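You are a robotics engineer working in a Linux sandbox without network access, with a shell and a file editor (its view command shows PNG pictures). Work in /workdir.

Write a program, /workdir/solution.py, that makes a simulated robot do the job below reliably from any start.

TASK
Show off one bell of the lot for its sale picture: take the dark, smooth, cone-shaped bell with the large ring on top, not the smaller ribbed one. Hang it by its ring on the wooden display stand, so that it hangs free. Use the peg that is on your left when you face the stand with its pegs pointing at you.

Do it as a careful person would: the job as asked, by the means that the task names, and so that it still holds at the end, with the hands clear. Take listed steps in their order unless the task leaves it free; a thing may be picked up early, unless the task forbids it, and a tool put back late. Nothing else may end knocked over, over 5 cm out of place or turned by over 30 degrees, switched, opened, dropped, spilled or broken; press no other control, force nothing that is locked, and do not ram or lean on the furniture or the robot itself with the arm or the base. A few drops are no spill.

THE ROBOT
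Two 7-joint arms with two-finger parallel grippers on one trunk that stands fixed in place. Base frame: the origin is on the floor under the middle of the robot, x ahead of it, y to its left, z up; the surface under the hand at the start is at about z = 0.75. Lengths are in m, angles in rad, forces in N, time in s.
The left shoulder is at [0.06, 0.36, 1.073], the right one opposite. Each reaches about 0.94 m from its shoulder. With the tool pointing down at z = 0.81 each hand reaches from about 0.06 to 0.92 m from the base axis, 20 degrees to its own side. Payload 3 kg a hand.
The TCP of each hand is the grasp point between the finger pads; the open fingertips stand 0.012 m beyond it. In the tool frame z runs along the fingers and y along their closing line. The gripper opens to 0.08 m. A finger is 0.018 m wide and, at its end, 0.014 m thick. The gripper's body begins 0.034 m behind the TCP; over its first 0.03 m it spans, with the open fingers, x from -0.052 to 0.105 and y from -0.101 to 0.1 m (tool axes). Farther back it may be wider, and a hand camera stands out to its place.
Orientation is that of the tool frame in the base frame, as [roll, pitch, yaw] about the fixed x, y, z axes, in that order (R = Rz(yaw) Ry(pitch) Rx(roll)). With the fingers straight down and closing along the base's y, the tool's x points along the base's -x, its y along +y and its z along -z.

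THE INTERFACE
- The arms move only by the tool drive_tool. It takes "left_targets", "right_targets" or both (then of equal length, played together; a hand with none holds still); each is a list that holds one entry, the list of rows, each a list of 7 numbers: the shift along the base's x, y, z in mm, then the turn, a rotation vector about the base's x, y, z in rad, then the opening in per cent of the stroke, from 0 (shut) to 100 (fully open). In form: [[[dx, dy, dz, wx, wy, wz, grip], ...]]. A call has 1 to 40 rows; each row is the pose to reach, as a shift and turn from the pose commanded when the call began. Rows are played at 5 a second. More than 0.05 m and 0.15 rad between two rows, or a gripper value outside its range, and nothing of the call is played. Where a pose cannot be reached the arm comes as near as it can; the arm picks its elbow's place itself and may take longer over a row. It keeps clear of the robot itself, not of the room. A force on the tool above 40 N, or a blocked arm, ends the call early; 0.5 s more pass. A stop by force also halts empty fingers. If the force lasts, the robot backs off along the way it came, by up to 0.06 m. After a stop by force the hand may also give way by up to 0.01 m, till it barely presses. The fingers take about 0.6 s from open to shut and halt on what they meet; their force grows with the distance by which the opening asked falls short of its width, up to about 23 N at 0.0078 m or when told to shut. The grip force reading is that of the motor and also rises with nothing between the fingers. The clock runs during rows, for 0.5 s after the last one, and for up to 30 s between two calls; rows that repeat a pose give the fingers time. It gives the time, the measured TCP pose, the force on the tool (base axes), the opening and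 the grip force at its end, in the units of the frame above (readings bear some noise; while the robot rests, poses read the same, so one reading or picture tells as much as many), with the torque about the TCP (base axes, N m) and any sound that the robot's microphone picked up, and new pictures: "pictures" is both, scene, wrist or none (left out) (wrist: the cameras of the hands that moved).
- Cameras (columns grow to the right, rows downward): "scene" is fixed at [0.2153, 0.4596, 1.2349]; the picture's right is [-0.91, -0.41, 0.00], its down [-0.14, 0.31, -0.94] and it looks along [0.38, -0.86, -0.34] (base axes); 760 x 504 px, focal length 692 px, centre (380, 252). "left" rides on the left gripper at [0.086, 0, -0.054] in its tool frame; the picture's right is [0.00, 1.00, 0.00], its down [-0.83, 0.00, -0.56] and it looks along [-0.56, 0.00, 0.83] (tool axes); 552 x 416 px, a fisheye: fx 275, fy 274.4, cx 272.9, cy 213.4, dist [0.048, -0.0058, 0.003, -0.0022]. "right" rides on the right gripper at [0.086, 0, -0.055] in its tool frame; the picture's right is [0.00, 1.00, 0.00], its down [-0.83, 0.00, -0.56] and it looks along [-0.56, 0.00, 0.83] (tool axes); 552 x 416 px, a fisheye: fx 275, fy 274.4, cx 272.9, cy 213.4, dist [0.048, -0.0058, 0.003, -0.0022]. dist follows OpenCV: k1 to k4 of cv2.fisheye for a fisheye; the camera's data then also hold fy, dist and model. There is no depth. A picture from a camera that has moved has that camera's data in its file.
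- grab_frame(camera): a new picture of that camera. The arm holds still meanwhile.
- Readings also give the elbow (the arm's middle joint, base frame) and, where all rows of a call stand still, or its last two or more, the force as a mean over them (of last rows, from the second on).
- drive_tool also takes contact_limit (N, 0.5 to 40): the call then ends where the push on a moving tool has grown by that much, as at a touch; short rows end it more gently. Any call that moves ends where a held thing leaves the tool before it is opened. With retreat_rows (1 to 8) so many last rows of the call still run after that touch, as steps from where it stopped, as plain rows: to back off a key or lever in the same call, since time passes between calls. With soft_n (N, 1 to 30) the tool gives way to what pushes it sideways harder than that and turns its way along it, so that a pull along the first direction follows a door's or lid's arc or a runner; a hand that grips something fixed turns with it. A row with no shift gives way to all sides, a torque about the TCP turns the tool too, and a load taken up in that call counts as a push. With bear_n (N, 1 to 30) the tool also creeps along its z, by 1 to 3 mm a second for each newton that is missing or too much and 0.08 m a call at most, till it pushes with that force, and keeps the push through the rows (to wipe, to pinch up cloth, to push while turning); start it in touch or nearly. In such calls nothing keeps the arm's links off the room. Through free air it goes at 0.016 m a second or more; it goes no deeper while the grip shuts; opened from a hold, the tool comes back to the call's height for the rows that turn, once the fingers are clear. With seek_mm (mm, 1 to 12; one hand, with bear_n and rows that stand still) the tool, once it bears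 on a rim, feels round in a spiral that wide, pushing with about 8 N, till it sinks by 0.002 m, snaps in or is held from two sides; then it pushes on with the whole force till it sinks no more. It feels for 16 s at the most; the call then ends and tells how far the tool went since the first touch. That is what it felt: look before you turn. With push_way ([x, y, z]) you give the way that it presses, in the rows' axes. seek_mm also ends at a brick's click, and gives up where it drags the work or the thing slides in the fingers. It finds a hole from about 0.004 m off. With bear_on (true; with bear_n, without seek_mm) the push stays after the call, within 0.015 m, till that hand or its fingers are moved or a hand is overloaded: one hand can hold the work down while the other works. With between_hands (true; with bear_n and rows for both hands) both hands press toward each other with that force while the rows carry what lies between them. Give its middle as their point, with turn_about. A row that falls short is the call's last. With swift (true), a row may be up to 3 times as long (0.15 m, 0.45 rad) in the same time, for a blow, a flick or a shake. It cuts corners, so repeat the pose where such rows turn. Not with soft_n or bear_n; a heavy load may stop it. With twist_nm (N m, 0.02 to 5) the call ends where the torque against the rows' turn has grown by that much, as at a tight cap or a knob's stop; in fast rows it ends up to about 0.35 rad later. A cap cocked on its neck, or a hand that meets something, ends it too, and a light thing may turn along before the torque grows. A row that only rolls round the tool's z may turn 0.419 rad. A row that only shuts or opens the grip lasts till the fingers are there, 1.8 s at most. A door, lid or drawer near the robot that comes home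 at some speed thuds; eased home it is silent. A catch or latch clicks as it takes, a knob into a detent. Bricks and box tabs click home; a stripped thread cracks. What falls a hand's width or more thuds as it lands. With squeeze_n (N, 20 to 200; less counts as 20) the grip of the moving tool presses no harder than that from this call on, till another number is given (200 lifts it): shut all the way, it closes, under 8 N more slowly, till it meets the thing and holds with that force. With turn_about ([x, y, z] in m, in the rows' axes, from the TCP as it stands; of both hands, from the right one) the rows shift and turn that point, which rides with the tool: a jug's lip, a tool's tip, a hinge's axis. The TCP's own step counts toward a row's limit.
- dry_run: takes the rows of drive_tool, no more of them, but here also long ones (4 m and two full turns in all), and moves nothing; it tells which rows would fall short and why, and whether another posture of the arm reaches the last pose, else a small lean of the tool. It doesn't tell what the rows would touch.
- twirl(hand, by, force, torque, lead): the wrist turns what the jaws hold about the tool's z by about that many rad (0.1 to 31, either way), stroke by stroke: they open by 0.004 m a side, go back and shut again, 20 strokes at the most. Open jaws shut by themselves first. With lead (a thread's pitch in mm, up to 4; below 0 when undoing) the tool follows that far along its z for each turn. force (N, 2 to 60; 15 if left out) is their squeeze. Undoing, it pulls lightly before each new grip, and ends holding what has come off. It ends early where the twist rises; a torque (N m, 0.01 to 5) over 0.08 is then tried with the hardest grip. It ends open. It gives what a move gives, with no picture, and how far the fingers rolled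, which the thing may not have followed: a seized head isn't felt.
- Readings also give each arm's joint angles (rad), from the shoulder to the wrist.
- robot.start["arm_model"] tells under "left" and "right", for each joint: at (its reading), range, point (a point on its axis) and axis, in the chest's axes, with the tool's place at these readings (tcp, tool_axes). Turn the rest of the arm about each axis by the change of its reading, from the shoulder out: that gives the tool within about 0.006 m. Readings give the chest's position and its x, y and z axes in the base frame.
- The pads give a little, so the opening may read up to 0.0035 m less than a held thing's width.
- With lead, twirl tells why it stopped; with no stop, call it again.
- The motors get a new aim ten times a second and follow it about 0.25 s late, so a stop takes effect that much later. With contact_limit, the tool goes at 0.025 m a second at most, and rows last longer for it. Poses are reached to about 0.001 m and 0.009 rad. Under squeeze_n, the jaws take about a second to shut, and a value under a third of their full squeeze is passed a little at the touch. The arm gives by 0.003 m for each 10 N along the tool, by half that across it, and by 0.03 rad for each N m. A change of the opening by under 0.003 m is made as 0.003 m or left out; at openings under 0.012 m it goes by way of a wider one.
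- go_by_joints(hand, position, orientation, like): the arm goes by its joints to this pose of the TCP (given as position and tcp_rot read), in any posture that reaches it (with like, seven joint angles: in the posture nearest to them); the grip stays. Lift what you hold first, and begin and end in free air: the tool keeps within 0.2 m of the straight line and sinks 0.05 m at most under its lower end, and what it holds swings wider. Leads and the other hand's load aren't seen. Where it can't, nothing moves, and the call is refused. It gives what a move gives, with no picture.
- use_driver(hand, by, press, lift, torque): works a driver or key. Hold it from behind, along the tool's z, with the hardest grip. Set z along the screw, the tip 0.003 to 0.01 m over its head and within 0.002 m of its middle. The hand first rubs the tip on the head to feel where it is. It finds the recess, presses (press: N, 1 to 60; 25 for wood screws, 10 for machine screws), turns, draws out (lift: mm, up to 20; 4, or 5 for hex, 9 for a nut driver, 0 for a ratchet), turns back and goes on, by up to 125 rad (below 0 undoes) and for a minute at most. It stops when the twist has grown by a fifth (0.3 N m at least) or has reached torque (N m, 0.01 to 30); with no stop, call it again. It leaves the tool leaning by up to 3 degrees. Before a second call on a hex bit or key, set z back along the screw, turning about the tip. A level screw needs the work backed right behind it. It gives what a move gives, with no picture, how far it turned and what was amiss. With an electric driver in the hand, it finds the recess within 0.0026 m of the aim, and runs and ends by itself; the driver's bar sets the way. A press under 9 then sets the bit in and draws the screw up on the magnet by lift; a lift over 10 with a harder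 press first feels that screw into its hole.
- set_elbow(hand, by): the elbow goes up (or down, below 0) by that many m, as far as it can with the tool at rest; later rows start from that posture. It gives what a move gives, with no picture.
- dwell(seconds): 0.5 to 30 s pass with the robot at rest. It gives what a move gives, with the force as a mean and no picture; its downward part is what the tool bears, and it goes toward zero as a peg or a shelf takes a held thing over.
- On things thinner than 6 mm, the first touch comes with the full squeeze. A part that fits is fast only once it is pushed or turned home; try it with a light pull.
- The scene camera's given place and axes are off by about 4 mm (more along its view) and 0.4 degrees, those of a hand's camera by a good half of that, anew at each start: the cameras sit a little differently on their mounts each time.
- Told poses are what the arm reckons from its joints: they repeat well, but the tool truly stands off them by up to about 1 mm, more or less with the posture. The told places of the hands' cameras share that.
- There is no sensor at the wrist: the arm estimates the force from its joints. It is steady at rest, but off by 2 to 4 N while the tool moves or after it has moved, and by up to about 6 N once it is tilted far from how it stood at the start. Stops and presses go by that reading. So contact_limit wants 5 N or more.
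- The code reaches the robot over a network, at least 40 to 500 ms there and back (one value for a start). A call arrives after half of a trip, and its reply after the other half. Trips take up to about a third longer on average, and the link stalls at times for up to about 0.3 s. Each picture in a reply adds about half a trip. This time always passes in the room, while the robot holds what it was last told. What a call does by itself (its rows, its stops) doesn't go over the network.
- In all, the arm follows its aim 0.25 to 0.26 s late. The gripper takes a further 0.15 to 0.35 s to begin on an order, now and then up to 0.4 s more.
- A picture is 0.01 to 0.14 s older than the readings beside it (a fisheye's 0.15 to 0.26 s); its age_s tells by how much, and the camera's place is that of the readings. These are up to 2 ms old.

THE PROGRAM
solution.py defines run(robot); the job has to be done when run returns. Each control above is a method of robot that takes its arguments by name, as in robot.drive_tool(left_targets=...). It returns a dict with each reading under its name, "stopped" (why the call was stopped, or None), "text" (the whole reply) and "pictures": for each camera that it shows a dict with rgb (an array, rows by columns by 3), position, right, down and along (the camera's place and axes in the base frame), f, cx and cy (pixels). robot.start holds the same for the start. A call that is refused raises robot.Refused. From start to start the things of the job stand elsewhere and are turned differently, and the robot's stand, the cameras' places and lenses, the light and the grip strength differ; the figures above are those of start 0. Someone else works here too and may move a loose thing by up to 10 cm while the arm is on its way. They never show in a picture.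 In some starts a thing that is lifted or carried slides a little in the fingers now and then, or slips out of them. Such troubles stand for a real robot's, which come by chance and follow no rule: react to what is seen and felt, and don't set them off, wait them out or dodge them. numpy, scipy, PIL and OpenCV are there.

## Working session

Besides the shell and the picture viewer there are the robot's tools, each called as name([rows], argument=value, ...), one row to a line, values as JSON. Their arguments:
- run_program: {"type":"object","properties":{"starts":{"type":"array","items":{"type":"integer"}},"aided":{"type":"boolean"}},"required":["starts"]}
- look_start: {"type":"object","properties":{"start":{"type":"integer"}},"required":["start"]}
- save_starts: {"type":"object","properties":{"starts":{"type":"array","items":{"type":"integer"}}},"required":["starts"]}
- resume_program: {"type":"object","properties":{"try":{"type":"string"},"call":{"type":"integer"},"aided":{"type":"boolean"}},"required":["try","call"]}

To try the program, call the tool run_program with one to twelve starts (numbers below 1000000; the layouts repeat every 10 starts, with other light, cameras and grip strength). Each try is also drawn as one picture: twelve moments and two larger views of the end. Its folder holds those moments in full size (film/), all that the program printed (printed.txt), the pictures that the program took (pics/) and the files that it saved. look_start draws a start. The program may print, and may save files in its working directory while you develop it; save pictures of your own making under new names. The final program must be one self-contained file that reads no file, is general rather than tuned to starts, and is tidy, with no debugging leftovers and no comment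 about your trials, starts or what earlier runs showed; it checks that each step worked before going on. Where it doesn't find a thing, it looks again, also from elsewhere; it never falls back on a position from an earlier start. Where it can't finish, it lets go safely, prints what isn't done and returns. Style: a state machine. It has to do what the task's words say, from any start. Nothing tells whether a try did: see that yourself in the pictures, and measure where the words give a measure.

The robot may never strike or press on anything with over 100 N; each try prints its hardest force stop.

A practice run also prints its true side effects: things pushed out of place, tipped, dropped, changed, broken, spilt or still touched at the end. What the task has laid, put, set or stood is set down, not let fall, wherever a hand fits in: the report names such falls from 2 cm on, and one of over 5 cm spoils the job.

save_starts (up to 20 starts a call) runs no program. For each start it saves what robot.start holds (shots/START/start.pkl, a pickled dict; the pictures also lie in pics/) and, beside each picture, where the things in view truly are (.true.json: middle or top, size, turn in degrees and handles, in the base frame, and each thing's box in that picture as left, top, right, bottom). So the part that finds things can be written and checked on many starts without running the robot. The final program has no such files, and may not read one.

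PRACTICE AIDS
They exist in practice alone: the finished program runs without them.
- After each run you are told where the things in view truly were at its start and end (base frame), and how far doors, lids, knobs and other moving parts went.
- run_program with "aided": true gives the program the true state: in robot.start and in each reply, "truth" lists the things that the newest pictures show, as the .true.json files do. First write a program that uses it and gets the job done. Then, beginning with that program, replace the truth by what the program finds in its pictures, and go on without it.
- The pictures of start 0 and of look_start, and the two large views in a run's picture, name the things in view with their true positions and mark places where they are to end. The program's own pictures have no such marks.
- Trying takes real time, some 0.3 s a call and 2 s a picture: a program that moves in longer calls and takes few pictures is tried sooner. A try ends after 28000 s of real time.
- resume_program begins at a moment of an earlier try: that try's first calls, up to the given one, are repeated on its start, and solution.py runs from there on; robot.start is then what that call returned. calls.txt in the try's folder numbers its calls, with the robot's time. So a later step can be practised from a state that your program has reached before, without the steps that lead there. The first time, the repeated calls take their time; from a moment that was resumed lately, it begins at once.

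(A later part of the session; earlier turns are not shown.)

```bash
cd /workdir; cat parts/10_head.py parts/20_shapes.py parts/30_view.py
```

```text
"""Hang the ring-top bell by its ring on the left peg of the display stand.

The hand cameras fit outline models of the bell and the stand, and carve a
height map of everything else. The ring is pinched edge to edge, which leaves
its hole free, and is threaded onto the peg. A bell that lies on its side is
first taken by its rim and stood up. Lengths are in m, angles in rad.
"""
import contextlib
import functools
import itertools
import math
from collections import namedtuple
from enum import Enum, auto

import cv2
import numpy as np
from scipy import ndimage
from scipy.interpolate import PchipInterpolator
from scipy.spatial.transform import Rotation

TABLE_Z = 0.75
FREE_Z = 1.04                         # a tool at this height clears all that is on the table
WORK_LO = np.array([0.14, -0.90])     # the part of the table that is mapped
WORK_HI = np.array([1.24, 0.90])
STROKE = 0.08                         # the gripper's full opening
FINGERTIP = 0.012                     # how far the fingertips stand beyond the TCP
LEAST_HELD_WIDTH = 0.0012
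X, Y, Z = np.eye(3)


# ---------------------------------------------------------------- geometry

def unit(v):
    return v / (np.linalg.norm(v, axis=-1, keepdims=True) + 1e-12)


def turn(vector):
    """The rotation matrix of a rotation vector, or those of an array of them."""
    vector = np.asarray(vector, float)
    if vector.ndim == 1:
        return cv2.Rodrigues(vector)[0]
    return Rotation.from_rotvec(vector.reshape(-1, 3)).as_matrix().reshape(*vector.shape, 3)


def turn_vector(matrix):
    return Rotation.from_matrix(matrix).as_rotvec()


def angle_between(a, b):
    return math.acos(float(np.clip(unit(a) @ unit(b), -1, 1)))


class Pose:
    """A rigid placement: origin p, and axes in the columns of R."""

    def __init__(self, p=(0, 0, 0), R=np.eye(3)):
        self.p = np.array(p, float)
        self.R = np.array(R, float)

    def __matmul__(self, other):
        return Pose(self.apply(other.p), self.R @ other.R)

    def apply(self, points):
        return points @ self.R.T + self.p

    def local(self, points):
        return (points - self.p) @ self.R

    def inverse(self):
        return Pose(-self.p @ self.R, self.R.T)

    def shifted(self, shift):
        return Pose(self.p + shift, self.R)

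    def turned(self, vector, about):
        R = turn(vector)
        return Pose(about + R @ (self.p - about), R @ self.R)


def rays_hit_boxes(eye, rays, boxes, length=np.inf):
    """Which rays from eye pass through any of the boxes (low and high corner) within length."""
    inverse = 1 / np.where(np.abs(rays) < 1e-9, 1e-9, rays)
    hit = np.zeros(rays.shape[:-1], bool)
    for low, high in boxes:
        a, b = (low - eye) * inverse, (high - eye) * inverse
        hit |= np.maximum(np.minimum(a, b).max(-1), 0) < np.minimum(np.maximum(a, b).min(-1), length)
    return hit


def distance_to_boxes(points, boxes):
    """Signed distance from each point to the nearest box."""
    best = np.full(points.shape[:-1], np.inf)
    for low, high in boxes:
        d = np.maximum(low - points, points - high)
        best = np.minimum(best, np.linalg.norm(np.maximum(d, 0), axis=-1) + np.minimum(d.max(-1), 0))
    return best


# ------------------------------------------------------------------ shapes

class Shape:
    """A solid given by grids of surface points with normals, of which outlines are taken."""

    def __init__(self, patches, spacing):
        """patches: (part number, points, normals). Outline points lie about spacing apart."""
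        points, normals, parts, links = [], [], [], []
        for part, grid, grid_normals in patches:
            index = sum(map(len, points)) + np.arange(grid.size // 3).reshape(grid.shape[:2])
            links += [np.stack(pair, -1).reshape(-1, 2)
                      for pair in ((index[:-1], index[1:]), (index[:, :-1], index[:, 1:]))]
            points.append(grid.reshape(-1, 3))
            normals.append(np.broadcast_to(grid_normals, grid.shape).reshape(-1, 3))
            parts.append(np.full(index.size, part))
        self.points, self.normals, self.parts, self.links = map(np.concatenate, (points, normals, parts, links))
        keys = np.c_[np.floor(self.points / spacing), np.round(self.normals * 0.8), self.parts]
        self.cells = np.unique(keys.astype(int), axis=0, return_inverse=True)[1].ravel()

    def outline(self, eye, gap):
        """Points, outward normals and part numbers of the outline seen from eye.

        A point counts only where the background shows at gap outside it.
        """
        slant = np.einsum("ij,ij->i", self.points - eye, self.normals)
        links = self.links[slant[self.links[:, 0]] * slant[self.links[:, 1]] < 0]
        a, b = links[np.unique(self.cells[links[:, 0]], return_index=True)[1]].T
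        share = (slant[a] / (slant[a] - slant[b]))[:, None]
        points = self.points[a] + share * (self.points[b] - self.points[a])
        normals = unit(self.normals[a] + share * (self.normals[b] - self.normals[a]))
        clear = ~self.blocks(eye, points + gap * normals)
        return points[clear], normals[clear], self.parts[a][clear]


class Bell(Shape):
    """Origin in the middle of the mouth, z toward the ring, x through the ring's hole."""

    CONE, RING, HOLE = range(3)
    HEIGHTS = np.array([0, 0.5, 1.5, 3, 6, 9, 12, 16, 20, 25, 29, 33]) / 1000
    RADII = np.array([13.6, 14.2, 14.5, 14.4, 13.2, 11.2, 9.2, 7.0, 5.3, 3.7, 2.6, 1.6]) / 1000
    RING_MIDDLE = np.array([0, 0, 0.0396])
    RING_RADIUS = 0.0060
    WIRE_RADIUS = 0.0013
    RIM_MIDDLE = np.array([0, 0, 0.002])
    BODY_MIDDLE = np.array([0, 0, 0.009])
    LYING_TILT = math.radians(107)

    def __init__(self):
        profile = PchipInterpolator(self.HEIGHTS, self.RADII)
        z = np.r_[np.linspace(0, 0.006, 8, endpoint=False), np.linspace(0.006, self.HEIGHTS[-1], 20)]
        lip = np.linspace(-1.55, -math.atan(profile(0, 1)), 3, endpoint=False)
        rise = np.r_[lip, -np.arctan(profile(z, 1))][:, None, None]
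        z = np.r_[np.zeros_like(lip), z][:, None, None]
        a = np.linspace(0, 2 * math.pi, 57)[:, None]
        out = np.cos(a) * X + np.sin(a) * Y
        patches = [(self.CONE, profile(z) * out + z * Z, np.cos(rise) * out + np.sin(rise) * Z)]
        out = np.cos(a[::2]) * Y + np.sin(a[::2]) * Z
        half = np.linspace(-1.5, 1.5, 7)[:, None, None]
        for part, side in ((self.RING, 1), (self.HOLE, -1)):
            normals = side * np.cos(half) * out + np.sin(half) * X
            patches.append((part, self.RING_MIDDLE + self.RING_RADIUS * out + self.WIRE_RADIUS * normals, normals))
        super().__init__(patches, 0.0016)

    def distance(self, points):
        """Approximate signed distance to the bell."""
        x, y, z = np.moveaxis(points, -1, 0)
        side = 0.9 * (np.hypot(x, y) - np.interp(z, self.HEIGHTS, self.RADII))
        cone = np.maximum(side, np.maximum(-z, z - self.HEIGHTS[-1]))
        ring = np.hypot(np.hypot(y, z - self.RING_MIDDLE[2]) - self.RING_RADIUS, x) - self.WIRE_RADIUS
        return np.minimum(cone, ring)

    def blocks(self, eye, targets):
        """Which lines of sight from eye through the targets meet the bell."""
        rays = unit(targets - eye)
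        steps = (rays @ (0.02 * Z - eye))[:, None] + np.arange(-0.027, 0.0271, 0.0018)
        return (self.distance(eye + steps[..., None] * rays[:, None]) < 0).any(1)

    def placements(self, spot, tilt, headings, rolls):
        """Poses with the body over spot and the lowest point at its height, for so many headings and rolls."""
        for heading, roll in itertools.product(range(headings), range(rolls)):
            R = turn(2 * math.pi * heading / headings * Z) @ turn(tilt * Y) @ turn(math.pi * roll / rolls * Z)
            yield Pose(spot - R @ self.BODY_MIDDLE * [1, 1, 0] - (self.points @ R[2]).min() * Z, R)


class Stand(Shape):
    """Origin under the middle of the base, x along the bar; the pegs point along -y."""

    BASE, POST, BAR = range(3)
    BOXES = np.array([[[-0.080, -0.050, 0.000], [0.080, 0.050, 0.017]],
                      [[-0.008, 0.023, 0.017], [0.008, 0.037, 0.178]],
                      [[-0.080, 0.023, 0.178], [0.080, 0.037, 0.198]]])
    BEVEL = 0.0028
    # Who faces the pegs looks along +y, and so has -x on the left.
    PEG_ROOT = np.array([-0.050, 0.0230, 0.1872])
    PEG_TIP = np.array([-0.050, -0.0263, 0.1922])
    PEG_RADIUS = 0.0011
    PEG_BOXES = np.array([[[x - 0.002, -0.027, 0.185], [x + 0.002, 0.023, 0.194]] for x in (-0.05, 0.05)])
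    SOLIDS = np.vstack([BOXES, PEG_BOXES])

    def __init__(self):
        patches = []
        arc = np.linspace(0, math.pi / 2, 5)[:, None, None]
        for part, (low, high) in enumerate(self.BOXES):
            middle, half = (low + high) / 2, (high - low) / 2 - self.BEVEL
            for k, si, sj in itertools.product(range(3), (-1, 1), (-1, 1)):
                along, a, b = np.roll(np.eye(3), -k, axis=0)
                steps = np.linspace(-1, 1, int(half[k] / 0.002) + 2)[:, None] * half[k] * along
                normals = np.cos(arc) * si * a + np.sin(arc) * sj * b
                patches.append((part, middle + half * (si * a + sj * b) + steps + self.BEVEL * normals, normals))
        super().__init__(patches, 0.004)

    def blocks(self, eye, targets):
        """Which lines of sight from eye through the targets meet the stand."""
        return rays_hit_boxes(eye, targets - eye, self.BOXES + [[0.001], [-0.001]])

    def peg_point(self, depth):
        """The point of the left peg's axis at that depth from its tip toward the bar."""
        return self.PEG_TIP + np.multiply.outer(depth, unit(self.PEG_ROOT - self.PEG_TIP))


BELL = Bell()
STAND = Stand()


def finger_boxes(width):
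    """Both fingers as boxes in the tool frame."""
    boxes = []
    for half_x, inner, outer, low, high in ((0.009, 0.0, 0.015, -0.008, 0.012),
                                            (0.010, 0.006, 0.021, -0.020, -0.008),
                                            (0.011, 0.002, 0.027, -0.034, -0.020)):
        for side in (-1, 1):
            y = sorted([side * (width / 2 + inner), side * (width / 2 + outer)])
            boxes.append([[-half_x, y[0], low], [half_x, y[1], high]])
    return np.array(boxes)


PALM_BOXES = np.array([[[-0.018, -0.101, -0.056], [0.018, 0.101, -0.034]],
                       [[-0.027, -0.103, -0.102], [0.027, 0.103, -0.056]]])
FITTING_BOXES = np.array([[[-0.052, -0.017, -0.092], [-0.027, 0.017, -0.049]],     # box on the back
                          [[0.027, -0.007, -0.092], [0.072, 0.007, -0.064]],       # camera strut
                          [[0.072, -0.014, -0.082], [0.109, 0.014, -0.044]],       # camera
                          [[-0.045, -0.045, -0.160], [0.045, 0.045, -0.102]],      # flange
                          [[0.000, -0.030, -0.140], [0.065, 0.030, -0.102]]])


# ---------------------------------------------------------------- pictures

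class View:
    """A picture with its camera.

    mount is the camera's correction (shift and turn in its own axes); all
    views of one camera share it. tool and width tell where the fingers are.
    """

    def __init__(self, picture, mount, tool=None, width=0.0):
        u, _, vt = np.linalg.svd(np.array([picture["right"], picture["down"], picture["along"]], float).T)
        self.told = Pose(picture["position"], u @ vt)
        self.mount, self.tool, self.width = mount, tool, width
        self.focal = np.array([picture["f"], picture.get("fy", picture["f"])], float)
        self.middle = np.array([picture["cx"], picture["cy"]], float) - 0.5
        self.dist = np.array(picture["dist"], float) if picture.get("model") == "fisheye" else None
        rgb = picture["rgb"].astype(np.float32)
        self.size = np.array(rgb.shape[1::-1])
        self.usable = self.usable_pixels()
        self.rgb = rgb / self.table_white(rgb)
        self.grey = self.rgb @ np.float32([0.5, 0.35, 0.15])
        red, green, blue = np.moveaxis(cv2.GaussianBlur(self.rgb, (0, 0), 0.9), -1, 0)
        light = (red + green + blue) / 3
        redness = (red - green) / (light + 0.05)
        self.wood = ramp(redness, 0.05, 0.13) * ramp(light, 0.70, 0.55) * ramp(green - blue, 0.14, 0.08)
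        self.dark = ramp(self.grey, 0.55, 0.25) * (1 - 0.8 * ramp(red - green, 0.03, 0.07))
        self.brass = np.minimum(red, green * 1.15) - blue
        self.bare = self.bare_depth()

    @property
    def camera(self):
        return self.told @ Pose(self.mount[:3], turn(self.mount[3:]))

    def project(self, points):
        q = self.camera.local(points)
        side = np.hypot(q[..., 0], q[..., 1]) + 1e-12
        angle = np.minimum(np.arctan2(side, q[..., 2]), 1.45)
        if self.dist is None:
            radius = np.tan(angle)
        else:
            radius = angle * np.polyval(np.r_[self.dist[::-1], 1], angle * angle)
        return q[..., :2] * (radius / side)[..., None] * self.focal + self.middle

    def sample(self, image, pixels, outside=0.0):
        """Interpolated values of image at the pixels."""
        return ndimage.map_coordinates(image, [pixels[..., 1], pixels[..., 0]], order=1, cval=outside,
                                       output=np.float32)

    def lookup(self, image, pixels):
        """Values of image at the nearest pixels; the picture's rim stands for all beyond it."""
        index = np.clip(pixels + 0.5, 0, self.size - 1).astype(np.int32)
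        return image[index[..., 1], index[..., 0]]

    def usable_pixels(self):
        """Pixels that show the room, not the lens's dark corners or the hand itself."""
        columns, rows = self.size
        mask = np.zeros((rows, columns), np.uint8)
        mask[2:-2, 2:-2] = 1
        if self.tool is None:
            return mask > 0
        u, v = np.meshgrid(np.arange(columns), np.arange(rows))
        mask[np.hypot((u - self.middle[0]) / self.focal[0], (v - self.middle[1]) / self.focal[1]) > 1.08] = 0
        room = mask.copy()
        for box in finger_boxes(self.width):
            corners = np.array(list(itertools.product(*box.T)))
            cv2.fillConvexPoly(mask, cv2.convexHull(self.project(self.tool.apply(corners)).astype(np.int32)), 0)
        brim = np.array([[-0.017, y, -0.034] for y in np.linspace(-0.11, 0.11, 23)])
        brim = self.project(self.tool.apply(brim))
        below = [[brim[-1, 0], 2 * rows], [brim[0, 0], 2 * rows]]
        cv2.fillPoly(mask, [np.vstack([brim, below]).astype(np.int32)], 0)
        return (cv2.erode(mask, np.ones((7, 7), np.uint8)) & room) > 0

    def bare_depth(self):
        """How many pixels each pixel lies within the bare white table; highlights don't count."""
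        rgb = cv2.blur(self.rgb, (3, 3))
        grey = cv2.GaussianBlur(self.grey, (0, 0), 0.6)
        white = (grey > 0.62) & (np.ptp(rgb, axis=-1) < 0.075 * rgb.mean(-1))
        white &= grey > 0.88 * cv2.morphologyEx(grey, cv2.MORPH_CLOSE, disc(3))
        return cv2.distanceTransform(cv2.morphologyEx(np.uint8(white), cv2.MORPH_OPEN, disc(2)), cv2.DIST_L2, 3)

    def table_white(self, rgb):
        """The colour of the white table in this picture."""
        pixels = rgb[::3, ::3][self.usable[::3, ::3]]
        light = pixels.min(1)
        low, high = np.percentile(light, [60, 90])
        return np.maximum(np.median(pixels[(light >= low) & (light <= high)], axis=0), 20)


def disc(radius):
    return np.uint8(np.hypot(*np.mgrid[-radius:radius + 1, -radius:radius + 1]) <= radius + 0.3)


def ramp(value, zero, one):
    return np.clip((value - zero) / (one - zero), 0, 1)


# ----------------------------------------------------------- outline fitting

Edges = namedtuple("Edges", "points normals scale offset strength parts")
Fit = namedtuple("Fit", "pose support seen")


def find_edges(view, shape, pose, reach, hidden=None):
    """Seek the step from dark to lighter across the shape's outline, within reach pixels."""
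    eye = view.camera.p
    pixel = np.linalg.norm(pose.p - eye) / view.focal[0]
    points, normals, parts = shape.outline(pose.local(eye), max(0.0008, 1.2 * pixel))
    points, normals = pose.apply(points), normals @ pose.R.T
    keep = view.lookup(view.usable, view.project(points))
    if hidden is not None:
        keep &= ~hidden(view, points)
    points, normals, parts = points[keep], normals[keep], parts[keep]
    scale = view.focal[0] / np.linalg.norm(points - eye, axis=1)
    start = view.project(points)
    across = view.project(points + normals / scale[:, None]) - start
    steps = np.arange(-reach - 1.5, reach + 1.6, 0.5)
    line = view.sample(view.grey, start[:, None] + steps[:, None] * across[:, None], 0.5)
    rise, inside, steps = line[:, 4:] - line[:, :-4], line[:, :-4], steps[2:-2]
    contrast = rise / (inside + 0.15)
    peak = (rise[:, 1:-1] >= rise[:, 2:]) & (rise[:, 1:-1] > rise[:, :-2])
    merit = peak * np.minimum(contrast[:, 1:-1], 1.0) * np.exp(-0.5 * (steps[1:-1] / reach) ** 2)
    rows, best = np.arange(len(points)), merit.argmax(1) + 1
    before, top, after = rise[rows, best - 1], rise[rows, best], rise[rows, best + 1]
    offset = steps[best] + 0.25 * np.clip((after - before) / (2 * top - before - after + 1e-6), -1, 1)
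    strength = ramp(contrast[rows, best], 0.08, 0.30) * (merit.max(1, initial=0) > 0)
    return Edges(points, normals, scale, offset, strength, parts)


def fit_pose(shape, pose, views, spread, reaches, hidden=None, calibrate=False):
    """Move a shape's pose onto its outline in the views.

    spread holds how far the pose is trusted: three shifts and three turns
    along the base's axes. With calibrate, the views' shared camera mount is
    corrected too. The result tells, for each part of the shape, the share of
    the visible outline that lies on an edge and the number of points seen.
    """
    start, mount, swell = pose, views[0].mount, 0.0
    mount_spread = np.array([0.003] * 3 + [0.005] * 3) if calibrate else np.full(6, 1e-9)
    trust = 1 / np.r_[spread, mount_spread, 0.2] ** 2
    for reach in reaches:
        rows, offsets, weights = [], [], []
        for view in views:
            e, camera = find_edges(view, shape, pose, reach, hidden), view.camera
            rows.append(np.c_[e.normals, np.cross(e.points - pose.p, e.normals), -e.normals @ camera.R,
                              -np.cross(e.points - camera.p, e.normals) @ camera.R, 1 / e.scale]
                        * e.scale[:, None])
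            offsets.append(e.offset - swell)
            weights.append(e.strength)
        rows, offsets, weights = np.vstack(rows), np.concatenate(offsets), np.concatenate(weights)
        drift = np.r_[pose.p - start.p, turn_vector(pose.R @ start.R.T), mount * calibrate, swell]
        step = np.zeros(13)
        for softness in (max(0.6, reach / 2), max(0.5, reach / 4), max(0.4, reach / 5)):
            w = weights / (1 + ((offsets - rows @ step) / softness) ** 2) / (2 * softness) ** 2
            step = np.linalg.solve(rows.T @ (rows * w[:, None]) + np.diag(trust),
                                   rows.T @ (w * offsets) - trust * drift)
        pose = Pose(pose.p + step[:3], turn(step[3:6]) @ pose.R)
        swell += step[12]
        if calibrate:
            mount += step[6:12]
    return judge(shape, pose, views, hidden)


def judge(shape, pose, views, hidden=None):
    on_edge, seen = np.zeros(3), np.zeros(3)
    for view in views:
        e = find_edges(view, shape, pose, 2.5, hidden)
        allowed = np.maximum(1.0, 0.0007 * e.scale)
        on_edge += np.bincount(e.parts, e.strength * ramp(np.abs(e.offset) / allowed, 1.5, 0.8), 3)
        seen += np.bincount(e.parts, minlength=3)
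    return Fit(pose, on_edge / np.maximum(seen, 1), seen)
```

```bash
cd /workdir; cat parts/40_find.py parts/50_map.py parts/60_arm.py
```

```text
# ---------------------------------------------------------- finding things

def table_grid(cell):
    """Cell middles over the mapped part of the table, indexed by x, then y."""
    xs, ys = (np.arange(low + cell / 2, high, cell) for low, high in zip(WORK_LO, WORK_HI))
    return np.stack(np.meshgrid(xs, ys, [0.0], indexing="ij"), -1)[:, :, 0]


def mean_over_views(views, images, points, unseen):
    """The mean of the images at points, over the views that show them."""
    total, count = np.full(points.shape[:-1], 0.1 * unseen), np.full(points.shape[:-1], 0.1)
    for view, image in zip(views, images):
        pixels = view.project(points)
        shown = view.lookup(view.usable, pixels)
        total += shown * view.lookup(image, pixels)
        count += shown
    return (total / count).astype(np.float32)


def peg_support(stand, views):
    """The share of the left peg along which some view shows a thin line of brass."""
    points = stand.apply(STAND.peg_point(np.linspace(0.003, 0.040, 12)))
    best = np.zeros(len(points))
    for view in views:
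        across = unit(np.cross(points - view.camera.p, points[-1] - points[0]))
        pixels = view.project(points + np.multiply.outer(np.arange(-4, 5) / 1000, across))
        brass = view.sample(view.brass, pixels)
        ridge = brass[3:6].max(0) - np.maximum(brass[0], brass[-1])
        best = np.maximum(best, ramp(ridge, 0.02, 0.06) * view.lookup(view.usable, pixels[4]))
    return best.mean()


def stand_support(fit):
    return float(fit.support @ fit.seen / max(fit.seen.sum(), 60))


def find_stand(views):
    """Match the base and the bar to the wood in the views. Gives a rough Fit, or None."""
    cell = 0.005
    grid = table_grid(cell)
    base, bar = STAND.BOXES[STAND.BASE], STAND.BOXES[STAND.BAR]
    woods = [view.wood for view in views]
    low = mean_over_views(views, woods, grid + (TABLE_Z + base[1, 2]) * Z, 0.3)
    high = mean_over_views(views, woods, grid + (TABLE_Z + bar[:, 2].mean()) * Z, 0.3)
    steps = np.arange(-24, 25) * cell
    around = np.stack(np.meshgrid(steps, steps, [0.0], indexing="ij"), -1)[:, :, 0]
    guesses = []
    for yaw in np.radians(np.arange(0, 360, 5)):
        score = 0
        for image, box in ((low, base), (high, bar)):
            distance = distance_to_boxes(around @ turn(yaw * Z) + box[:, 2].mean() * Z, [box])
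            inside, outside = distance < 0, (distance > 0.008) & (distance < 0.025)
            score += cv2.filter2D(image, -1, np.float32(inside / inside.sum() - 0.7 * outside / outside.sum()))
        index = np.unravel_index(score.argmax(), score.shape)
        guesses.append((score[index], Pose(grid[index] + TABLE_Z * Z, turn(yaw * Z))))
    guesses.sort(key=lambda guess: -guess[0])
    fits = [fit_pose(STAND, pose, views, [0.01, 0.01, 0.003, 0.003, 0.003, 0.1], (8, 5, 3))
            for score, pose in guesses[:3] if score > 0.9]
    return max(fits, key=stand_support, default=None)


def behind_stand(stand):
    """A test for which points the stand hides from a view."""
    def hidden(view, points):
        eye = stand.local(view.camera.p)
        return rays_hit_boxes(eye, stand.local(points) - eye, STAND.BOXES - [0, 0, 0.002], 1)
    return hidden


def bell_score(fit):
    """From 0 to 1: how well both the cone and its large ring are borne out."""
    cone = fit.support[BELL.CONE] * min(1, fit.seen[BELL.CONE] / 30)
    ring = fit.support[1:] @ fit.seen[1:] / max(fit.seen[1:].sum(), 12)
    return math.sqrt(cone * ring)


def held_score(fit):
    """Like bell_score, for a bell that is known to be near and whose ring may be hidden."""
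    return float(fit.support @ fit.seen / max(fit.seen.sum(), 50))


def floor_under(points, stand):
    on_base = (np.abs(stand.local(points)[..., :2]) < STAND.BOXES[STAND.BASE, 1, :2]).all(-1)
    return TABLE_Z + on_base * STAND.BOXES[STAND.BASE, 1, 2]


def dark_spots(views, table):
    """Places on the table where something dark of about the bell's size is."""
    cell = 0.003
    grid = table_grid(cell)
    grid[..., 2] = floor_under(grid, table.stand)
    dark = mean_over_views(views, [view.dark for view in views], grid + 0.01 * Z, 0.0)
    radius = np.hypot(*np.mgrid[-8:9, -8:9]) * cell
    disc, band = np.float32(radius < 0.008), np.float32((radius > 0.019) & (radius < 0.025))
    inner, outer = (cv2.filter2D(dark, -1, kernel / kernel.sum()) for kernel in (disc, band))
    merit = (inner - outer) * (inner > 0.45) * table.at(table.top, grid)
    peaks = (merit > 0.3) & (merit == ndimage.maximum_filter(merit, 5))
    return grid[peaks][np.argsort(-merit[peaks])][:30]


def views_of(point, views, hidden, count):
    """The nearest views that show point."""
    points = point + 0.012 * np.vstack([np.eye(3), -np.eye(3)])
    showing = [view for view in views
               if (view.lookup(view.usable, view.project(points)) & ~hidden(view, points)).mean() > 0.8]
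    return sorted(showing, key=lambda view: np.linalg.norm(view.camera.p - point))[:count]


def match_outline(poses, shifts, views):
    """The bell's poses, each at the shift at which it matches the views best; the best first."""
    matches = []
    for pose in poses:
        on_edge, seen = np.zeros((len(shifts), 2)), np.zeros(2)
        for view in views:
            eye, middle = view.camera.p, pose.apply(BELL.BODY_MIDDLE)
            gap = max(0.0014, 1.3 * np.linalg.norm(middle - eye) / view.focal[0])
            points, normals, parts = BELL.outline(pose.local(eye), gap)
            inset = np.where(parts == BELL.CONE, gap, BELL.WIRE_RADIUS)[:, None]
            moves = (view.project(middle + shifts) - view.project(middle))[:, None]
            inside, outside = (view.project(pose.apply(p)) + moves
                               for p in (points - inset * normals, points + gap * normals))
            shown = view.lookup(view.usable, outside)
            inside, outside = view.lookup(view.grey, inside), view.lookup(view.grey, outside)
            edge = ramp((outside - inside) / (inside + 0.15), 0.05, 0.7)
            cone_and_ring = np.c_[parts == BELL.CONE, parts != BELL.CONE]
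            on_edge += np.where(shown, edge, 0.3) @ cone_and_ring
            seen += cone_and_ring.sum(0)
        score = (on_edge / np.maximum(seen, 12) + 0.1).prod(1)
        matches.append((score.max(), pose.shifted(shifts[score.argmax()])))
    return [pose for _, pose in sorted(matches, key=lambda match: -match[0])]


def fit_best(poses, views, hidden, play, lifts=(0,)):
    """The best Fit from the poses, each of which may be off by a few mm, and in its tilt by play."""
    shifts = 0.0018 * np.array(list(itertools.product(range(-4, 5), range(-4, 5), lifts)))
    return max((fit_pose(BELL, pose, views, [0.004, 0.004, 0.002, play, play, 0.4], (3, 2.5, 2), hidden)
                for pose in match_outline(poses, shifts, views[:3])[:2]), key=bell_score)


def bell_at(spot, views, stand):
    """The best Fit of a standing or lying bell about a spot on the table, or None if it is out of view."""
    hidden = behind_stand(stand)
    views = views_of(spot + 0.012 * Z, views, hidden, 4)
    if not views:
        return None
    return max(fit_best(BELL.placements(spot, 0, 1, 6), views, hidden, 0.03),
               fit_best(BELL.placements(spot, BELL.LYING_TILT, 24, 1), views, hidden, 0.15), key=bell_score)


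def propped_bell_at(spot, views, stand):
    """The best Fit of a bell that leans on something in any way."""
    hidden = behind_stand(stand)
    fit = max((fit_best(BELL.placements(spot, tilt, 10 if tilt < 0.5 else 20, 4), views, hidden, 0.2, (0, 2, 5))
               for tilt in (0.2, 0.45, 0.8, 1.2, 1.55, 1.87, 2.2)), key=bell_score)
    for _ in range(2):
        middle = fit.pose.apply(BELL.BODY_MIDDLE)
        near = [fit.pose.turned(roll * fit.pose.R[:, 2], middle).turned(swing, middle)
                for roll in (-1, -0.5, 0, 0.5, 1) for swing in itertools.product((-0.12, 0, 0.12), repeat=3)]
        fit = max(fit, fit_best(near, views, hidden, 0.2, (-1, 0, 1)), key=bell_score)
    return fit


def is_dark(point, views):
    """Whether the views show something as dark as the bell at point."""
    points = point + 0.003 * np.array(list(itertools.product((-1, 0, 1), repeat=3)))
    return np.median([view.sample(view.grey, view.project(points), 1.0) for view in views]) < 0.23


# -------------------------------------------------------------- height map

class TableMap:
    """The height of all that stands on the table but the stand and the bell.

    Space is free where a view looks through it onto the white table.
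    """

    CELL = 0.004
    LAYERS = np.arange(0.003, 0.24, 0.005)
    VOTES = 9       # only so many of the newest views count, since things may be moved
    SLACK = 0.0032  # how far from a thing's outline a line of sight must pass
    WALL = 10.0

    def __init__(self, views, stand, bell=None):
        self.stand = stand
        self.grid = table_grid(self.CELL) + TABLE_Z * Z
        bare = mean_over_views(views, [view.bare > 0 for view in views], self.grid, 0.0) > 0.55
        self.top = self.table_area(bare)
        rim = self.grid[self.top & ~ndimage.binary_erosion(self.top)]
        self.on_table = ndimage.binary_erosion(self.top, disc(4))
        heights = self.carve([(view, self.table_in_view(view, rim)) for view in views[::-1]], bell)
        self.room = ndimage.distance_transform_edt(self.on_table & bare & (heights == 0)) * self.CELL
        self.inland = ndimage.distance_transform_edt(self.on_table) * self.CELL
        heights[~self.on_table & (self.grid[..., 0] > rim[:, 0].mean())] = self.LAYERS[-1]
        heights[self.grid[..., 0] > rim[:, 0].max() - 0.01] = self.WALL
        self.clutter = np.float32(np.where(heights > 0, TABLE_Z + heights, 0))
        self.skyline = np.float32(TABLE_Z + heights)
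        inside = stand.local(self.grid)[..., :2]
        for low, high in STAND.SOLIDS:
            under = ((inside > low[:2] - self.CELL) & (inside < high[:2] + self.CELL)).all(-1)
            self.skyline[under] = np.maximum(self.skyline[under], TABLE_Z + high[2])
        self.grown = {}

    @staticmethod
    def table_area(bare):
        """The cells within the hull of the largest white area."""
        regions, _ = ndimage.label(ndimage.binary_opening(bare, disc(2)))
        largest = regions == 1 + np.bincount(regions[regions > 0] - 1).argmax()
        hull = cv2.convexHull(np.argwhere(largest)[:, ::-1].astype(np.int32))
        return cv2.fillConvexPoly(np.zeros(bare.shape, np.uint8), hull, 1) > 0

    @staticmethod
    def table_in_view(view, rim):
        """The pixels whose lines of sight end on the table."""
        middle = rim.mean(0)
        rim = rim[np.argsort(np.arctan2(*(rim - middle).T[:2]))]
        mask = cv2.fillPoly(np.zeros(view.usable.shape, np.uint8), [view.project(rim).astype(np.int32)], 1)
        return view.usable & (mask > 0)

    def solid(self, points, evidence, bell):
        """Which of the points no view shows to be free."""
        left, votes = np.arange(len(points)), np.zeros(len(points), int)
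        for view, on_table in evidence:
            pixels = view.project(points[left])
            counts = view.lookup(on_table, pixels) & (votes[left] < self.VOTES)
            votes[left] += counts
            pixel = np.linalg.norm(points[left] - view.camera.p, axis=1) / view.focal[0]
            left = left[~(counts & ((view.lookup(view.bare, pixels) - 0.5) * pixel > self.SLACK))]
        left = left[distance_to_boxes(self.stand.local(points[left]), STAND.SOLIDS) > 0.009]
        if bell is not None:
            left = left[BELL.distance(bell.local(points[left])) > 0.006]
        solid = np.zeros(len(points), bool)
        solid[left] = True
        return solid

    def carve(self, evidence, bell):
        """Heights of the solid columns, with what overhangs beside them."""
        footed = np.zeros_like(self.on_table)
        footed[self.on_table] = self.solid(self.grid[self.on_table] + self.LAYERS[0] * Z, evidence, bell)
        near = ndimage.binary_dilation(footed, disc(4)) & self.on_table
        voxels = self.grid[near][:, None] + self.LAYERS[:, None] * Z
        solid = self.solid(voxels.reshape(-1, 3), evidence, bell).reshape(voxels.shape[:2])
        stacked = np.zeros(near.shape, np.float32)
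        bridged = footed[near][:, None] & ndimage.maximum_filter1d(solid, 5)
        stacked[near] = ((np.logical_and.accumulate(bridged, 1) & solid) * self.LAYERS).max(1)
        solid &= self.LAYERS <= cv2.dilate(stacked, disc(4))[near][:, None]
        heights = np.zeros(near.shape)
        heights[near] = (solid * (self.LAYERS + 0.002)).max(1)
        return heights

    def at(self, image, points):
        rows, columns = (np.clip((points[..., k] - float(WORK_LO[k])) / self.CELL, 0, image.shape[k] - 1).astype(np.int32)
                         for k in (0, 1))
        return image.take(rows * image.shape[1] + columns)

    def above(self, points, aside, everything=False):
        """How high each point is above the clutter within aside of it, or above the stand and the table too."""
        key = round(aside / self.CELL), everything
        if key not in self.grown:
            self.grown[key] = cv2.dilate(self.skyline if everything else self.clutter, disc(key[0]))
        return points[..., 2] - self.at(self.grown[key], points)


# -------------------------------------------------------------------- arms

TURN_STEP = 0.11    # from row to row


class Blocked(Exception):
    """A move met something or fell short."""


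class Dropped(Exception):
    """The bell left the fingers."""


def tool_axes(yaw, lean=(0, 0, 0)):
    """Fingers down and camera toward the robot, then turned by yaw and by the level vector lean."""
    return turn(lean) @ turn(np.multiply.outer(yaw, Z)) @ np.diag([-1.0, 1.0, -1.0])


def yaw_and_lean(R):
    lean = unit(np.cross(R[:, 2], Z)) * angle_between(R[:, 2], -Z)
    back = turn(-lean) @ -R[:, 0]
    return math.atan2(back[1], back[0]), lean


def wrap(angle, middle=0.0):
    return (angle - middle + math.pi) % (2 * math.pi) - math.pi + middle


def line(a, b, step, spin=0.0):
    """Poses from a (left out) to b; of the ways to turn, the one whose yaw is nearest to spin."""
    (yaw_a, lean_a), (yaw_b, lean_b) = yaw_and_lean(a.R), yaw_and_lean(b.R)
    spin = wrap(yaw_b - yaw_a, spin)
    swing = math.hypot(spin, np.linalg.norm(lean_b - lean_a))
    count = max(1, math.ceil(max(np.linalg.norm(b.p - a.p) / step, swing / TURN_STEP)))
    return [Pose(a.p + t * (b.p - a.p), tool_axes(yaw_a + t * spin, lean_a + t * (lean_b - lean_a)))
            for t in np.arange(1, count + 1) / count]


def polyline(corners, step):
    return [pose for a, b in zip(corners, corners[1:]) for pose in line(a, b, step)]


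def places_and_frames(poses):
    return np.array([pose.p for pose in poses]), np.array([pose.R for pose in poses])


def rows_between(path, step):
    """How many rows each piece of the path needs."""
    places, frames = places_and_frames(path)
    turns = np.linalg.norm(turn_vector(frames[1:] @ frames[:-1].transpose(0, 2, 1)), axis=1)
    return np.maximum(np.linalg.norm(np.diff(places, axis=0), axis=1) / step, turns / TURN_STEP)


def respaced(path, step):
    """Poses along a path (its start left out) that lie up to a row apart and cut none of its corners."""
    path = path[:1] + polyline(path, step / 3)
    kept, first = [], 0
    for last in range(2, len(path)):
        chord = unit(path[last].p - path[first].p)
        bulge = max(np.linalg.norm(np.cross(pose.p - path[first].p, chord)) for pose in path[first:last])
        if bulge > 0.003 or rows_between([path[first], path[last]], step)[0] > 1.2:
            first = last - 1
            kept.append(path[first])
    return kept + path[-1:]


class Arm:
    """One arm: its kinematics, its moves and its hand camera."""

    STRETCHED_ELBOW = 0.47
    SHOULDER_RANGE = 2.4    # beyond it, the arm swings its elbow out to spare the shoulder's joints
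    LINK_RADIUS = 0.055
    # The forearm bows inward near the wrist: distances back from the wrist, and inward.
    FOREARM = [(0, 0), (0, 0.075), (0.05, 0.065), (0.10, 0.055), (0.15, 0.04), (0.19, 0.02), (0.22, 0), (0.27, 0),
               (0.32, 0), (0.38, 0)]

    def __init__(self, robot, side, readings):
        self.robot, self.side, self.readings = robot, side, readings
        self.sign = 1 if side == "left" else -1
        model = readings["arm_model"][side]
        chest = Pose(readings["chest position"], np.transpose(readings["chest axes"]))
        self.zero = np.array(model["at"])
        self.zero_tool = self.pose
        self.pivots = chest.apply(np.array(model["point"]))
        self.axes = unit(np.array(model["axis"]) @ chest.R.T)
        self.low, self.high = np.transpose(model["range"])
        self.low[3] = self.STRETCHED_ELBOW
        self.shoulder = self.pivots[0]
        self.rest = Pose([0.36, 0.45 * self.sign, 1.12], tool_axes(0))
        self.mount = np.zeros(6)
        self.calibrated = False
        self.opening = STROKE
        self.holding = False

    @property
    def pose(self):
        angles = self.readings[self.side + "_tcp_rot"]
        return Pose(self.readings[self.side + "_position"], Rotation.from_euler("xyz", angles).as_matrix())

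    @property
    def joints(self):
        return np.array(self.readings[self.side + "_joint angles"])

    @property
    def width(self):
        return self.readings[self.side + "_grip_width"]

    @property
    def gripping(self):
        return self.width > LEAST_HELD_WIDTH and self.readings[self.side + "_grip_force"] > 4

    @property
    def twisted(self):
        """Whether the upper arm has rolled so far that the elbow no longer stays up."""
        return abs(self.joints[2]) > 1.3

    def span(self, points):
        """Level distance from the shoulder."""
        return np.linalg.norm(points[..., :2] - self.shoulder[:2], axis=-1)

    def effort(self, point):
        """A cost for working at a point that is far from the shoulder or very near it."""
        return ramp(self.span(point), 0.6, 1.0) + ramp(self.span(point), 0.42, 0.32)

    def bearing(self, point):
        return math.atan2(point[1] - self.shoulder[1], point[0] - self.shoulder[0])

    def chain(self, joints):
        """For rows of joint angles: the joints' pivots and axes, and the tool's place and axes."""
        R, p = np.tile(np.eye(3), (len(joints), 1, 1)), np.zeros((len(joints), 3))
        pivots, axes = [], []
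        for pivot, axis, angles in zip(self.pivots, self.axes, (joints - self.zero).T):
            pivots.append(R @ pivot + p)
            axes.append(R @ axis)
            R = R @ Rotation.from_rotvec(np.outer(angles, axis)).as_matrix()
            p = pivots[-1] - R @ pivot
        return np.stack(pivots, 1), np.stack(axes, 1), R @ self.zero_tool.p + p, R @ self.zero_tool.R

    def solve(self, poses):
        """Elbow-up joint angles for the poses, and which of them are reached with room to spare."""
        bearings = np.array([self.bearing(t.p - 0.2 * t.R[:, 2]) for t in poses])
        yaws = np.array([yaw_and_lean(t.R)[0] for t in poses])
        joints = np.tile([0.0, 0.4, 0.0, 1.6, 0.0, 1.14, 0.0], (len(poses), 1))
        joints[:, 0] = -self.sign * bearings
        joints[:, 6] = wrap(self.sign * (yaws - bearings), (self.low[6] + self.high[6]) / 2)
        joints, miss = self.descend(joints, *places_and_frames(poses), 18)
        return joints, (miss < 0.001) & (self.overrun(joints, 0.12) == 0)

    def descend(self, joints, places, frames, rounds):
        """Take the tool to the places and frames by the least turns of the joints. Tells how far it stays off."""
        for count in itertools.count():
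            pivots, axes, p, R = self.chain(joints)
            error = np.c_[places - p, 0.3 * turn_vector(frames @ R.transpose(0, 2, 1))]
            if count == rounds or np.abs(error).max() < 0.0005:
                return joints, np.abs(error).max(1)
            rates = np.concatenate([np.cross(axes, p[:, None] - pivots), 0.3 * axes], axis=2)
            step = rates @ np.linalg.solve(rates.transpose(0, 2, 1) @ rates + 1e-4 * np.eye(6), error[..., None])
            joints = joints + step[..., 0] / np.maximum(1, np.abs(step).max(1) / 0.4)
            joints[:, :3] = np.clip(joints[:, :3], -self.SHOULDER_RANGE, self.SHOULDER_RANGE)

    def overrun(self, joints, reserve):
        """By how much the joints come nearer to the ends of their ranges than reserve."""
        return np.abs(joints - np.clip(joints, self.low + reserve, self.high - reserve)).sum(-1)

    def predict(self, places, frames, rounds):
        """The joint angles along each of some paths from where the arm is, and how far each path overtaxes it."""
        path, strain = [np.tile(self.joints, (len(places), 1))], 0
        for k in range(places.shape[1]):
            joints, miss = self.descend(path[-1], places[:, k], frames[:, k], rounds)
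            strain = strain + 30 * np.maximum(0, miss - 0.002) + self.overrun(joints, 0.03)
            path.append(joints)
        return np.stack(path[1:], 1), strain

    def spin_to(self, pose):
        """About how far the hand yaws on its way to pose if its wrist stays within its range."""
        roll = self.solve([pose])[0][0, 6] - self.joints[6]
        return self.sign * roll + self.bearing(pose.p) - self.bearing(self.pose.p)

    def links(self, joints):
        """Middles of balls of LINK_RADIUS that fill the elbow, the forearm and the wrist."""
        pivots, axes, _, frames = self.chain(joints)
        elbow, wrist, last = pivots[:, 3], pivots[:, 5], pivots[:, 6]
        corner = last + frames[:, :, 2] * ((wrist - last) * frames[:, :, 2]).sum(1, keepdims=True)
        forearm = [wrist + self.sign * (back * axes[:, 4] - inward * axes[:, 5]) for back, inward in self.FOREARM]
        ends = [elbow - 0.05 * axes[:, 3], elbow + 0.05 * axes[:, 3], corner, (corner + wrist) / 2]
        return np.stack(forearm + ends, 1)

    def play(self, rows, **options):
        rows = [[float(v) for v in row] + [100 * self.opening / STROKE] for row in rows]
        reply = self.robot.drive_tool(**{self.side + "_targets": [rows]}, **options)
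        self.readings.update(reply)
        if self.holding and (not self.gripping or "left the tool" in (reply["stopped"] or "")):
            self.holding = False
            raise Dropped("the bell slipped out of the fingers")
        if reply["stopped"]:
            raise Blocked(reply["stopped"])

    def follow(self, poses, **options):
        """Drive the tool through closely spaced poses."""
        while poses:
            start, rows = self.pose, []
            for pose in poses[:36]:
                rows.append(np.r_[1000 * (pose.p - start.p), turn_vector(pose.R @ start.R.T)])
                if np.linalg.norm(rows[-1][3:]) > 1.6:
                    break
            self.play(rows + rows[-1:], **options)
            goal, poses = poses[len(rows) - 1], poses[len(rows):]
            askew = np.linalg.norm(turn_vector(goal.R @ self.pose.R.T))
            if np.linalg.norm(goal.p - self.pose.p) > 0.005 or askew > 0.025:
                raise Blocked("the arm fell short of its aim")

    def move(self, pose, step=0.04, **options):
        """Drive the tool straight to pose."""
        near = np.linalg.norm(turn_vector(pose.R @ self.pose.R.T)) < 0.2
        self.follow(line(self.pose, pose, step, 0.0 if near else self.spin_to(pose)), **options)

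    def set_fingers(self, opening):
        self.opening = opening
        self.holding = False
        self.play(np.zeros((6, 6)), squeeze_n=20)

    def close_fingers(self):
        """Grip, then aim the jaws only a little under the width, so that they can't flick a slipping thing away."""
        self.set_fingers(0.0)
        if self.width > 0.013:
            self.opening = max(0.0121, self.width - 0.0035)

    def raise_elbow(self):
        """Bring the elbow back up where it has swung out to a side."""
        joints, reached = self.solve([self.pose])
        upright, actual = self.chain(np.vstack([joints, self.joints]))[0][:, 3]
        if reached[0] and np.linalg.norm(upright - actual) > 0.03:
            self.readings.update(self.robot.set_elbow(hand=self.side, by=0.15))

    def untwist(self):
        """In free air, swing the arm back into the elbow-up posture."""
        self.readings.update(self.robot.go_by_joints(
            hand=self.side, position=self.readings[self.side + "_position"],
            orientation=self.readings[self.side + "_tcp_rot"], like=self.solve([self.pose])[0][0].tolist()))

    def wait(self, seconds):
        self.readings.update(self.robot.dwell(seconds=seconds))

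    def look(self):
        picture = self.robot.grab_frame(camera=self.side)["pictures"][self.side]
        return View(picture, self.mount, self.pose, self.width)
```

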